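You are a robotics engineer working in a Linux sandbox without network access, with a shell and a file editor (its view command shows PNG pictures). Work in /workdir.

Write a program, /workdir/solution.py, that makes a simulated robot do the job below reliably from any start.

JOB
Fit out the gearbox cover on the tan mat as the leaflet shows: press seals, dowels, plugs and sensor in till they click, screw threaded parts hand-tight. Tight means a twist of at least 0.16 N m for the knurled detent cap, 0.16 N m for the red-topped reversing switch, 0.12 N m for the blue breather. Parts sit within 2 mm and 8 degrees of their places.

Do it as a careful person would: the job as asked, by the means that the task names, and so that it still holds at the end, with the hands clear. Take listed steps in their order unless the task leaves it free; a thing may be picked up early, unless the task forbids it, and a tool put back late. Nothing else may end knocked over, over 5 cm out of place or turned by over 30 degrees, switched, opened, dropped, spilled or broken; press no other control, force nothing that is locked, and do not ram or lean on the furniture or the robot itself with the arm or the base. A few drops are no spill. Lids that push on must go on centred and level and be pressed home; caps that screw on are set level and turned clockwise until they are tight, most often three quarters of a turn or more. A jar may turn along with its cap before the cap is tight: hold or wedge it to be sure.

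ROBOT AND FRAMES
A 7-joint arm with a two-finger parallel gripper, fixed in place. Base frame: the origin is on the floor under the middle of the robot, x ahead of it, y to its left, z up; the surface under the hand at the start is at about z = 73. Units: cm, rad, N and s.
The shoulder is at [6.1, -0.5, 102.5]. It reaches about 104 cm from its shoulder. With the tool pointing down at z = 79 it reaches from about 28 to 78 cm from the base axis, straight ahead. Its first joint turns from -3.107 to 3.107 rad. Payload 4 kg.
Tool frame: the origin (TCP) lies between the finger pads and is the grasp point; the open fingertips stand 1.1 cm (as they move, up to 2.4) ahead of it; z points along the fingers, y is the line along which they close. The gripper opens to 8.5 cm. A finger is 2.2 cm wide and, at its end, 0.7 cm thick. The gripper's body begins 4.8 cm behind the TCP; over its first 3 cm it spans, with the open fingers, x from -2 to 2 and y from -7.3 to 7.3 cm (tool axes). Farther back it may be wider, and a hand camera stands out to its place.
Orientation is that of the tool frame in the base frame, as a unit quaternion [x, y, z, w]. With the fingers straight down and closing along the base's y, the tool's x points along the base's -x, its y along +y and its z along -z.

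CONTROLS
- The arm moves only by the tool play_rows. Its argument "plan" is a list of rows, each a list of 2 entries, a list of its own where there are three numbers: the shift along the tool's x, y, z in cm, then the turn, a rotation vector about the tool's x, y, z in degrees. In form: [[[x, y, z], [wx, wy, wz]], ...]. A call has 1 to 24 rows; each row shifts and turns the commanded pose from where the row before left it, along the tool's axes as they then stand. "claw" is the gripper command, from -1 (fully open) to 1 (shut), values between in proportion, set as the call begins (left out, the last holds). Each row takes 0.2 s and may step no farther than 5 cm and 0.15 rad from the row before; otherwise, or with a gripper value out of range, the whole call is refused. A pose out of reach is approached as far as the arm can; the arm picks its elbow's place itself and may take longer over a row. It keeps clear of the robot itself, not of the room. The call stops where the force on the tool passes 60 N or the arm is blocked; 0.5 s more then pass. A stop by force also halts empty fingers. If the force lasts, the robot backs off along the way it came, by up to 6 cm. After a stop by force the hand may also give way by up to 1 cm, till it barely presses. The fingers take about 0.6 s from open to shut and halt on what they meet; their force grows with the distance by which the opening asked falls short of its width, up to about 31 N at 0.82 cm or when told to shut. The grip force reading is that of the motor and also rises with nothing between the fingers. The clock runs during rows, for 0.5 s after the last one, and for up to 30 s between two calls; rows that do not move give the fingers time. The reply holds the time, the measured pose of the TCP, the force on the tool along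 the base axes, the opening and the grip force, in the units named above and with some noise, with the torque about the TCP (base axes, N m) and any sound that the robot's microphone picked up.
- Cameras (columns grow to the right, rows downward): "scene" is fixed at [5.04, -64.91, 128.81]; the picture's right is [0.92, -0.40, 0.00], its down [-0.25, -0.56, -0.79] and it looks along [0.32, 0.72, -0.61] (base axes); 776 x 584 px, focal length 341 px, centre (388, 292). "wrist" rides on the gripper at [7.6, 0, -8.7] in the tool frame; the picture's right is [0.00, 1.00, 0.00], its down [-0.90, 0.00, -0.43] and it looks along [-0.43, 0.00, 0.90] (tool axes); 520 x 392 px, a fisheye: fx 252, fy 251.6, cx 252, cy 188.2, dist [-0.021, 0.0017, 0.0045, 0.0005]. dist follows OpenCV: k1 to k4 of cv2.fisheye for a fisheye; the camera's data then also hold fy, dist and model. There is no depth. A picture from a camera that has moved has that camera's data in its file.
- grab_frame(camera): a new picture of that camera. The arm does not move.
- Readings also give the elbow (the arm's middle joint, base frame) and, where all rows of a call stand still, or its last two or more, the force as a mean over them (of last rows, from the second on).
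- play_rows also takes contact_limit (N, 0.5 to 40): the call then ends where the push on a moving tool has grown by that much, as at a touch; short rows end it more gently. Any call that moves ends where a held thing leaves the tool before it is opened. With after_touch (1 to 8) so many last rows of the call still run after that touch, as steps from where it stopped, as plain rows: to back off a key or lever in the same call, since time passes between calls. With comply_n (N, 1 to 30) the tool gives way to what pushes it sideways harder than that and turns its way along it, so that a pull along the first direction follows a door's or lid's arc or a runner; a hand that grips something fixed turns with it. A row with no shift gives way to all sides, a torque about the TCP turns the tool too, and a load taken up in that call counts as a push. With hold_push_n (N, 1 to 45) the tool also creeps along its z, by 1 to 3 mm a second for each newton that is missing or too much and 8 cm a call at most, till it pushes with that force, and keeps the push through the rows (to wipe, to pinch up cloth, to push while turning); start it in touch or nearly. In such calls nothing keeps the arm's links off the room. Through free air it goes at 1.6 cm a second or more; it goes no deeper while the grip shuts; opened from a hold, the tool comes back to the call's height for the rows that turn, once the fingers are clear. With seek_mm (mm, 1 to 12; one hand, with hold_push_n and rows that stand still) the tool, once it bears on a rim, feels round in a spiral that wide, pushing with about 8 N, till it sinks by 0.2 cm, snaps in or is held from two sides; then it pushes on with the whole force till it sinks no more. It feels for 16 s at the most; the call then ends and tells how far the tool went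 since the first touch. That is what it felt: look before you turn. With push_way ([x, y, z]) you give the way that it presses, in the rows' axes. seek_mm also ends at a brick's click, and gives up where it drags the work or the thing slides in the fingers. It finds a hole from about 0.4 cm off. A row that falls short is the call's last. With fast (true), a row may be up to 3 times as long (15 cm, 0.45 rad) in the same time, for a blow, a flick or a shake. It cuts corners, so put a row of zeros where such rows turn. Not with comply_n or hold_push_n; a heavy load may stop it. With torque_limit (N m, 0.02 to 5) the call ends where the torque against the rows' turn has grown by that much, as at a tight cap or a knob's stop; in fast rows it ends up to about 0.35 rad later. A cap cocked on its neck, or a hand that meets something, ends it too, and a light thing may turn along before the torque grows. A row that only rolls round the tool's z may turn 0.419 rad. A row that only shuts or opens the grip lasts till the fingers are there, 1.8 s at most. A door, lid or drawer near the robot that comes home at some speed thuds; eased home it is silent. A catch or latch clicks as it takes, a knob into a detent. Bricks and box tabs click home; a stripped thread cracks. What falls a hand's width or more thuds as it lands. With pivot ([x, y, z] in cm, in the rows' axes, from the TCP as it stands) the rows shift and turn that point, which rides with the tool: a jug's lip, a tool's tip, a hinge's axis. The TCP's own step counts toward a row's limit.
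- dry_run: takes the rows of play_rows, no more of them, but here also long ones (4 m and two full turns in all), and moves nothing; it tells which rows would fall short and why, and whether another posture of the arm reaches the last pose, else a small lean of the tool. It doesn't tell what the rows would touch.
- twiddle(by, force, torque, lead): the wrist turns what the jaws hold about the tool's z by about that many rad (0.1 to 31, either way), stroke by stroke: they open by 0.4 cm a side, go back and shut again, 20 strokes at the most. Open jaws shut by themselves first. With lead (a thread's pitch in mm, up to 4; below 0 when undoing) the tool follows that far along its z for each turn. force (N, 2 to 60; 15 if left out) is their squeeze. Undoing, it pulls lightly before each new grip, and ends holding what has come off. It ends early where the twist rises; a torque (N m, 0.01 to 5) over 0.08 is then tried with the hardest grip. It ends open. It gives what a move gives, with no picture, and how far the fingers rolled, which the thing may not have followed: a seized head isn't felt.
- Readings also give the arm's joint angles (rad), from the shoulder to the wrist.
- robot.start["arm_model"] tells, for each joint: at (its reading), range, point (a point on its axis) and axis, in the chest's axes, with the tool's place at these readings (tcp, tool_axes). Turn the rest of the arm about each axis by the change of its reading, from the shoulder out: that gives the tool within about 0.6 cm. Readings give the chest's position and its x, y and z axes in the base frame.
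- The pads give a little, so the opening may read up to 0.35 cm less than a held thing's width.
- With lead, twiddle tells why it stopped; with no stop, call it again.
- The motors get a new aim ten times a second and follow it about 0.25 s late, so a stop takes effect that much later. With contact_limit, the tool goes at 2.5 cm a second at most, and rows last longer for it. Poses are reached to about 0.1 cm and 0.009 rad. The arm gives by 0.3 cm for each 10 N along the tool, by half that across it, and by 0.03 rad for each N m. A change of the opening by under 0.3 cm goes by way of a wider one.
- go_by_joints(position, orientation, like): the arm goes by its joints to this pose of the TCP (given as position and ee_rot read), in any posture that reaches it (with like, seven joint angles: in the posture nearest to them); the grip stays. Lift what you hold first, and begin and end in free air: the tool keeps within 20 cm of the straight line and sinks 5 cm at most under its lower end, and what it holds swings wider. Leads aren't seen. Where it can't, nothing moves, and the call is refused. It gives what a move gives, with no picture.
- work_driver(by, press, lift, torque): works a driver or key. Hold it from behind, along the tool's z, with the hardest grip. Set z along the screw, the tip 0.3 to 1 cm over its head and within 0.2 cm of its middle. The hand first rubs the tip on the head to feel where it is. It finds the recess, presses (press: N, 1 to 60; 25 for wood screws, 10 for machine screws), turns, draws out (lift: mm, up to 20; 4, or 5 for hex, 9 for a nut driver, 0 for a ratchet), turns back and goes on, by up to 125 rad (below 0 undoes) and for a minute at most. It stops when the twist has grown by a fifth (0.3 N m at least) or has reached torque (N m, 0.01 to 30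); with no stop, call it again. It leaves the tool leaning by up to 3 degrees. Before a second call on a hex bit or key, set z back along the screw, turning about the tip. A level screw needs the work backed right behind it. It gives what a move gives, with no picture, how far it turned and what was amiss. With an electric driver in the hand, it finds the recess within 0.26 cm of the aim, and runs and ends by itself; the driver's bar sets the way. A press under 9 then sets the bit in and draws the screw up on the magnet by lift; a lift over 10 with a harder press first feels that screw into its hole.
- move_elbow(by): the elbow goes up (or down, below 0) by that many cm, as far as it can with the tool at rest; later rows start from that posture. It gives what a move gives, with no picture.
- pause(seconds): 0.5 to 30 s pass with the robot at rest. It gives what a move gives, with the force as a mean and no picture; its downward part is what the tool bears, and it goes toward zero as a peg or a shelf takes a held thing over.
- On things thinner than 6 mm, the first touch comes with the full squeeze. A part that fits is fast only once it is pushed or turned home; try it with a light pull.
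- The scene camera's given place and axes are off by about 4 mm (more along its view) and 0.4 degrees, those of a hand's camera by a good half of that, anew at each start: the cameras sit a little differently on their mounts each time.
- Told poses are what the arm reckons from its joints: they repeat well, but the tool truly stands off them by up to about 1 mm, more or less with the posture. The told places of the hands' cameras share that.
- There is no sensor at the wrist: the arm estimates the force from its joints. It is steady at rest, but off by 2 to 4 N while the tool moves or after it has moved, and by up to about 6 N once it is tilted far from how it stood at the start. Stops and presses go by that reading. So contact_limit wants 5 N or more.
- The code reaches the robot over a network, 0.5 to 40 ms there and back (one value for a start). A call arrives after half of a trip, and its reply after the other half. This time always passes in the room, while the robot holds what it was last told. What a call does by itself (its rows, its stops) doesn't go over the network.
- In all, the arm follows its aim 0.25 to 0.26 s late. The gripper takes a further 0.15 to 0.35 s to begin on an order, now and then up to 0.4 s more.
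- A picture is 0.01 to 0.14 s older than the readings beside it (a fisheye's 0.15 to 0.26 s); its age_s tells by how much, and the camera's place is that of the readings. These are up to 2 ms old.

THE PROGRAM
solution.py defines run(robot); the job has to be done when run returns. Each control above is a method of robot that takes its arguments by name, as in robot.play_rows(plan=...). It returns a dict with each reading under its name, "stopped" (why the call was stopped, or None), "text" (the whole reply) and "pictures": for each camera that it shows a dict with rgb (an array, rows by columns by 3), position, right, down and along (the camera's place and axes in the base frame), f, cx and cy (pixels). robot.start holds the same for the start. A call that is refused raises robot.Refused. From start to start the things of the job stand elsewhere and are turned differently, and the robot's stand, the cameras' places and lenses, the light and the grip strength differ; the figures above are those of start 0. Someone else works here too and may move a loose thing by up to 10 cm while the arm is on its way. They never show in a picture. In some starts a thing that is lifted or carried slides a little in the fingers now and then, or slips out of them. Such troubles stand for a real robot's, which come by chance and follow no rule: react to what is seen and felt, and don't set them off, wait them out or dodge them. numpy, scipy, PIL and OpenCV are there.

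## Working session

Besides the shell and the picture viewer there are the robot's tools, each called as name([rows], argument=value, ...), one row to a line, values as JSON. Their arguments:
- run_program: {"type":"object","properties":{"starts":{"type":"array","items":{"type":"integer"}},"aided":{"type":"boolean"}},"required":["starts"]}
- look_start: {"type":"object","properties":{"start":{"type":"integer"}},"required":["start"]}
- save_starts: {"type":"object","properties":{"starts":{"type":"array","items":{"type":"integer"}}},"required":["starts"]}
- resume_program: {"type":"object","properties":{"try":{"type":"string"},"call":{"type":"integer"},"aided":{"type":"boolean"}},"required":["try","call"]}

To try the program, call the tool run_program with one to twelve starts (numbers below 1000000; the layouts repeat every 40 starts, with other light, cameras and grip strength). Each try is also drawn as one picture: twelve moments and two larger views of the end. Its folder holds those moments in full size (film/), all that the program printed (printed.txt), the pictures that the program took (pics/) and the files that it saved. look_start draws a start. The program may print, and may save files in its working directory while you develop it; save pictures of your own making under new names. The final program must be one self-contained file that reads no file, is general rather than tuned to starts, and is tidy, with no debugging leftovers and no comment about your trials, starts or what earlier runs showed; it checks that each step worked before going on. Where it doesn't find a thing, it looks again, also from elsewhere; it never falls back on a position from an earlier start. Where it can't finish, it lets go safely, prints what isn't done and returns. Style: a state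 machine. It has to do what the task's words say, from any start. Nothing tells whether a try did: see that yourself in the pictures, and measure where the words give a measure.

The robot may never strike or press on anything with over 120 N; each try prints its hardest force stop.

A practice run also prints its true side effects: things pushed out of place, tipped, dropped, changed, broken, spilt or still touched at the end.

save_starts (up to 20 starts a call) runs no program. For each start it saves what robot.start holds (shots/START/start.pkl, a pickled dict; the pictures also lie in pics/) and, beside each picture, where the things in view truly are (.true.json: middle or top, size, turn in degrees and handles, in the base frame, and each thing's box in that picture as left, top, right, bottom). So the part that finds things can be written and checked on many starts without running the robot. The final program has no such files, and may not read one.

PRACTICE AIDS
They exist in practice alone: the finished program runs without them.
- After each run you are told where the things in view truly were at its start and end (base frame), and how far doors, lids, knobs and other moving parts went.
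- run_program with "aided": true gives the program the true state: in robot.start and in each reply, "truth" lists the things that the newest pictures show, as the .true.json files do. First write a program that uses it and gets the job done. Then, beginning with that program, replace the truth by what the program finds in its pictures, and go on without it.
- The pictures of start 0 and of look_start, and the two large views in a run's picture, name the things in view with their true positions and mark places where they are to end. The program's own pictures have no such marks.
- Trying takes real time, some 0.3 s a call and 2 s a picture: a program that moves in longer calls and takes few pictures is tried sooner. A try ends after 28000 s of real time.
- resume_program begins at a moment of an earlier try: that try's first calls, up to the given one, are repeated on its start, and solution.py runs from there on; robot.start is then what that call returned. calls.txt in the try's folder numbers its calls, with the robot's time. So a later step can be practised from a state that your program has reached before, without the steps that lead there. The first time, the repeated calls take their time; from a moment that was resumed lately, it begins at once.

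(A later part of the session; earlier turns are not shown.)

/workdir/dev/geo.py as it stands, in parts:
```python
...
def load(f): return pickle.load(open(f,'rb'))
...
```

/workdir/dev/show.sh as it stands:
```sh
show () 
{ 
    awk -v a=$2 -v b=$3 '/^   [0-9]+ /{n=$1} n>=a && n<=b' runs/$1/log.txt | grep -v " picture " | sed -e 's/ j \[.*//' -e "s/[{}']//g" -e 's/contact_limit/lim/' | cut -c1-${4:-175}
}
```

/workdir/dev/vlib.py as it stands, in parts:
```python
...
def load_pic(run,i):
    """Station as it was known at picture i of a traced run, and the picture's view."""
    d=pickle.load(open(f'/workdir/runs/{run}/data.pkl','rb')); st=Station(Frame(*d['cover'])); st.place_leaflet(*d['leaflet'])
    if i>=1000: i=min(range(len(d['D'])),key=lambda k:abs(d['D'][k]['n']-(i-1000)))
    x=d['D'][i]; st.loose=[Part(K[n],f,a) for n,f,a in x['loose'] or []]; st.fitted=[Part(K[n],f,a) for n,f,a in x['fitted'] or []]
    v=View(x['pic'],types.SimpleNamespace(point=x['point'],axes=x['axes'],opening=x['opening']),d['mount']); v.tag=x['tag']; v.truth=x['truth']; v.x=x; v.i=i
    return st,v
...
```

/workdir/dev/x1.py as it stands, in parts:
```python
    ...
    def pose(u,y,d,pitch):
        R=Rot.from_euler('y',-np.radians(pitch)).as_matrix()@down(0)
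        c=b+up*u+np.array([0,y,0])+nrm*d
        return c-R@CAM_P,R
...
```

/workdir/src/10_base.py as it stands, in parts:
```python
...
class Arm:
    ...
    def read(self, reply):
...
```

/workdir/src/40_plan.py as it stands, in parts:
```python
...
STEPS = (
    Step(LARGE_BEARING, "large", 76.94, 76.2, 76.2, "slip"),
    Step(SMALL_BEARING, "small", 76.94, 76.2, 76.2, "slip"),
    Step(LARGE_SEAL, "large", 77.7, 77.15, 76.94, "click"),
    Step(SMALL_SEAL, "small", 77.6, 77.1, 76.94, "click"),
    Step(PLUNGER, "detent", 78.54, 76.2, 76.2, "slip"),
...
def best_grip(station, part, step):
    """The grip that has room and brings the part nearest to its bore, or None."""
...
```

View /tmp/a.png

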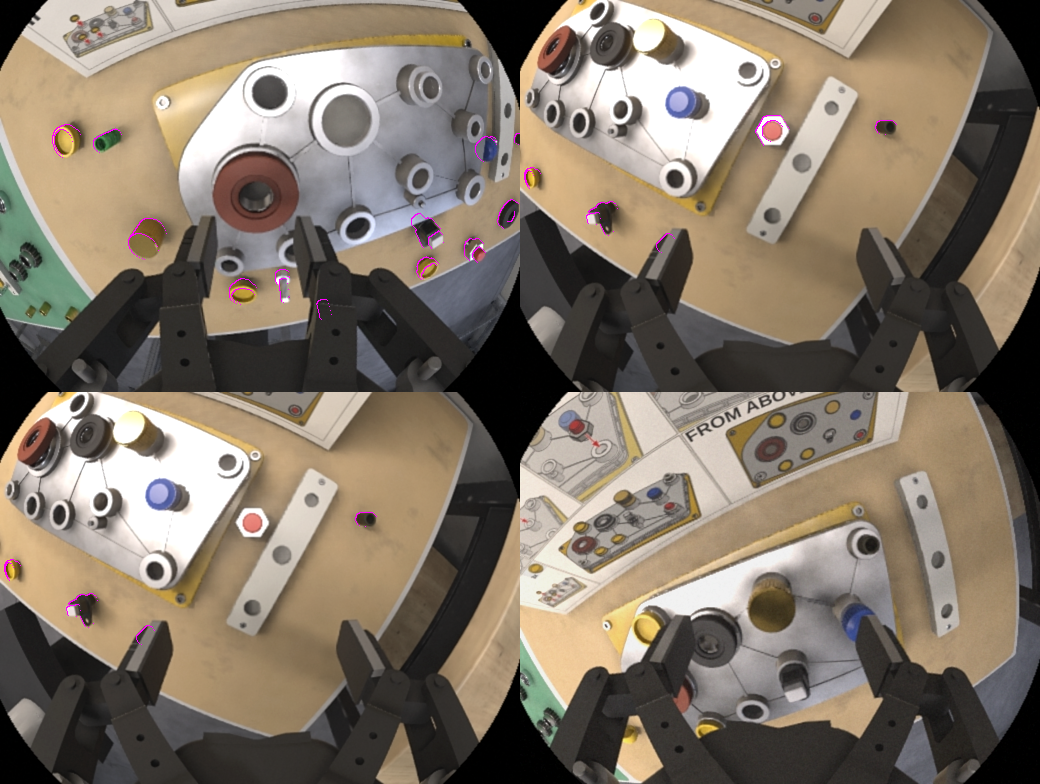

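```bash
cd /workdir && . dev/show.sh; show 011_start30 258 266 260| grep -vE "^   [0-9]"; echo; show 011_start13 397 404 210; show 011_start13 408 424 210 | grep -vE "claw: -1.0"; echo ...; show 011_start13 500 545 250 | grep -E "^[a-z]|TRUTH|claw: 1.0|part|odd|heard"; echo; show 011_start37 500 506 210
```

```text
  TRUTH done [51.8, 23.7, 78.8] yaw -105.0 tilt 0 z [77.1, 80.5] from bore [ 0.02 -0.05]
next_step blue breather/vent sw -114 tilt -0
approach red-topped reversing switch/switch sw -114 tilt -0
search red-topped reversing switch/switch sw -59 tilt 0
  missing [] odd []
approach red-topped reversing switch/switch sw 56 tilt 12
GAVE UP the hand has no room to take it
next_step red-topped reversing switch/switch sw 56 tilt 12
approach black speed sensor/sensor sw 56 tilt 12
GAVE UP the hand has no room to take it
next_step black speed sensor/sensor sw 56 tilt 12
approach hollow dowel/dowel 1 sw 56 tilt 12
pick hollow dowel/dowel 1 sw 0 tilt 0
  part [42.38 11.59 73.  ] axis [0. 0. 1.] q 1.79 grip cost 0.00 w 1.4 open 2.9 tilt 0

   397 t1078 4  p[52.68, 55.07, 79.38] f[0, 0, -2] w3.01 g38.8 
carry yellow port plug/port 1 sw 0 tilt 3
  TRUTH carry [52.9, 55.2, 76.9] yaw 26.0 tilt 1 z [76.0, 77.8] from bore [-15.91  20.08] in hand off [ 0.17  0.09 -0.01]
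   399 t1081 8  p[68.84, 35.05, 83.17] f[2, 1, 0] w0.0 g31.7 stopped in row 8: the held thing left the tool; the commanded pose is now the measured one
lost yellow port plug/port 1 sw 30 tilt 3
  TRUTH lost [57.9, 39.5, 73.8] yaw -121.0 tilt 180 z [73.0, 74.7] from bore [-10.91   4.38] in hand off [ -2.06 -11.7    6.77]
   401 t1083 5  p[68.84, 35.07, 83.2] f[2, 0, 0] w0.0 g30.9 
   402 t1083 1  p[68.83, 35.04, 86.09] f[3, 1, -1] w0.0 g30.9 
search yellow port plug/port 1 sw 30 tilt 3
   403 t1087 14 claw: -1.0 p[63.67, 37.14, 88.03] f[2, 1, -1] w8.53 g0.1 
pick yellow port plug/port 1 sw 0 tilt 2
  part [32.02 39.49 73.  ] axis [0. 0. 1.] q 2.31 grip cost 0.19 w 2.96 open 4.5 tilt 2
   409 t1099 1 claw: -0.05 p[32.0, 39.38, 80.23] f[-1, 2, -1] w4.53 g0.0 
   410 t1100 1  p[31.94, 39.45, 78.53] f[2, 0, -1] w4.53 g0.1 
   411 t1101 5 lim: 10 p[31.99, 39.43, 76.19] f[1, 1, 0] w4.53 g0.1 
   412 t1103 3 claw: 1.0 p[31.99, 39.43, 76.21] f[1, 1, 0] w3.01 g38.9 
   413 t1104 4  p[31.93, 39.35, 79.24] f[1, 0, -2] w3.01 g38.4 
carry yellow port plug/port 1 sw 0 tilt 2
  TRUTH carry [32.1, 39.6, 76.9] yaw 31.0 tilt 0 z [76.0, 77.7] from bore [-36.71   4.48] in hand off [ 0.23  0.01 -0.01]
   415 t1106 10  p[60.36, 36.26, 82.61] f[0, 1, -1] w0.0 g31.2 stopped in row 9: the held thing left the tool; the commanded pose is now the measured one
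lost yellow port plug/port 1 sw 25 tilt 2
  TRUTH lost [57.9, 39.5, 73.8] yaw -121.0 tilt 180 z [73.0, 74.7] from bore [-10.91   4.38] in hand off [ 1.22 -3.75  6.51]
   417 t1108 5  p[60.35, 36.04, 82.56] f[1, 1, 0] w0.0 g30.9 
   418 t1108 1  p[60.31, 36.06, 85.59] f[0, 2, -2] w0.0 g31.9 
search yellow port plug/port 1 sw 25 tilt 2
  missing [] odd []
approach yellow port plug/port 1 sw 55 tilt 12
   423 t1122 8 claw: -0.05 p[42.56, 37.97, 82.23] f[1, 1, -2] w4.53 g0.0 
pick yellow port plug/port 1 sw -0 tilt 2
  part [42.71 38.19 73.  ] axis [0. 0. 1.] q 2.31 grip cost 0.07 w 2.96 open 4.5 tilt 2
...
search yellow port plug/port 3 sw 90 tilt 3
  missing [] odd []
approach yellow port plug/port 3 sw 56 tilt 12
search yellow port plug/port 3 sw -89 tilt -6
  missing [] odd [(yellow port plug, array([57.6, 39.3, 73.9]), array([ 0.,  0., -1.]))]
approach yellow port plug/port 3 sw -0 tilt 30
pick yellow port plug/port 3 sw 86 tilt -40
  part [57.66 39.22 74.7 ] axis [ 0.  0. -1.] q 0.76 grip cost 5.55 w 2.96 open 4.5 tilt -40
   535 t1306 3 claw: 1.0 p[57.03, 40.07, 75.7] f[2, 0, -1] w3.01 g38.9 
set_down yellow port plug/port 3 sw 89 tilt -40
  TRUTH set_down [57.7, 39.2, 76.8] yaw -121.0 tilt 180 z [76.0, 77.7] from bore [-6.02 15.39] in hand off [-0.01 -0.02  0.07]
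search yellow port plug/port 3 sw -16 tilt 50

   500 t1015 3 claw: 1.0 p[33.4, 60.11, 76.19] f[0, -2, -1] w2.99 g37.6 
   501 t1017 4  p[33.4, 60.17, 79.22] f[0, -2, -3] w0.0 g30.4 stopped in row 4: the held thing left the tool; the commanded pose is now the measured one
lost yellow port plug/port 2 sw 0 tilt 0
  TRUTH lost [33.2, 60.0, 73.8] yaw 68.0 tilt 0 z [73.0, 74.7] from bore [-12.27  18.8 ] in hand off [-0.18 -0.11  3.08]
   503 t1018 5  p[33.4, 60.17, 79.22] f[0, -2, -2] w0.0 g30.3 stopped in row 1: the held thing left the tool; the commanded pose is now the measured one
   504 t1019 1  p[33.37, 60.19, 82.22] f[1, -2, 0] w0.0 g30.7 
search yellow port plug/port 2 sw 0 tilt 0
   505 t1021 10 claw: -1.0 p[27.99, 58.8, 87.9] f[1, -1, -2] w8.51 g0.1 
```

```bash
cd /workdir && cat > /tmp/v3.py <<'E'
exec(open('/workdir/dev/vlib.py').read())
d=pickle.load(open('/workdir/runs/011_start30/data.pkl','rb'))
for x in d['D']:
    if 255<x['n']<270: print(x['n'],x['tag'],[(n[:9],f.round(1).tolist()) for n,f,a in x['loose'] if 'sens' in n or 'swit' in n])
st,v=load_pic('011_start30',1264)
for bore in ('switch','sensor'):
    step=[t for t in STEPS if t.bore==bore][0]
    for p in st.loose:
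        if p.kind is step.kind: g=best_grip(st,p,step); print(bore,g and (g.cost,g.opening,np.degrees(g.pose.tilt)))
E
python /tmp/v3.py
```

```text
258 done [('black spe', [36.2, 17.4, 73.0]), ('red-toppe', [57.5, 19.4, 73.0])]
260 approach [('black spe', [36.2, 17.4, 73.0]), ('red-toppe', [57.5, 19.4, 73.0])]
262 search [('black spe', [36.2, 17.4, 73.0])]
264 search [('black spe', [36.2, 17.4, 73.0])]
266 approach [('black spe', [36.2, 17.4, 73.0]), ('red-toppe', [36.5, 16.6, 73.0])]
sensor (np.float64(0.15598096032246495), np.float64(3.15), np.float64(0.0))
```

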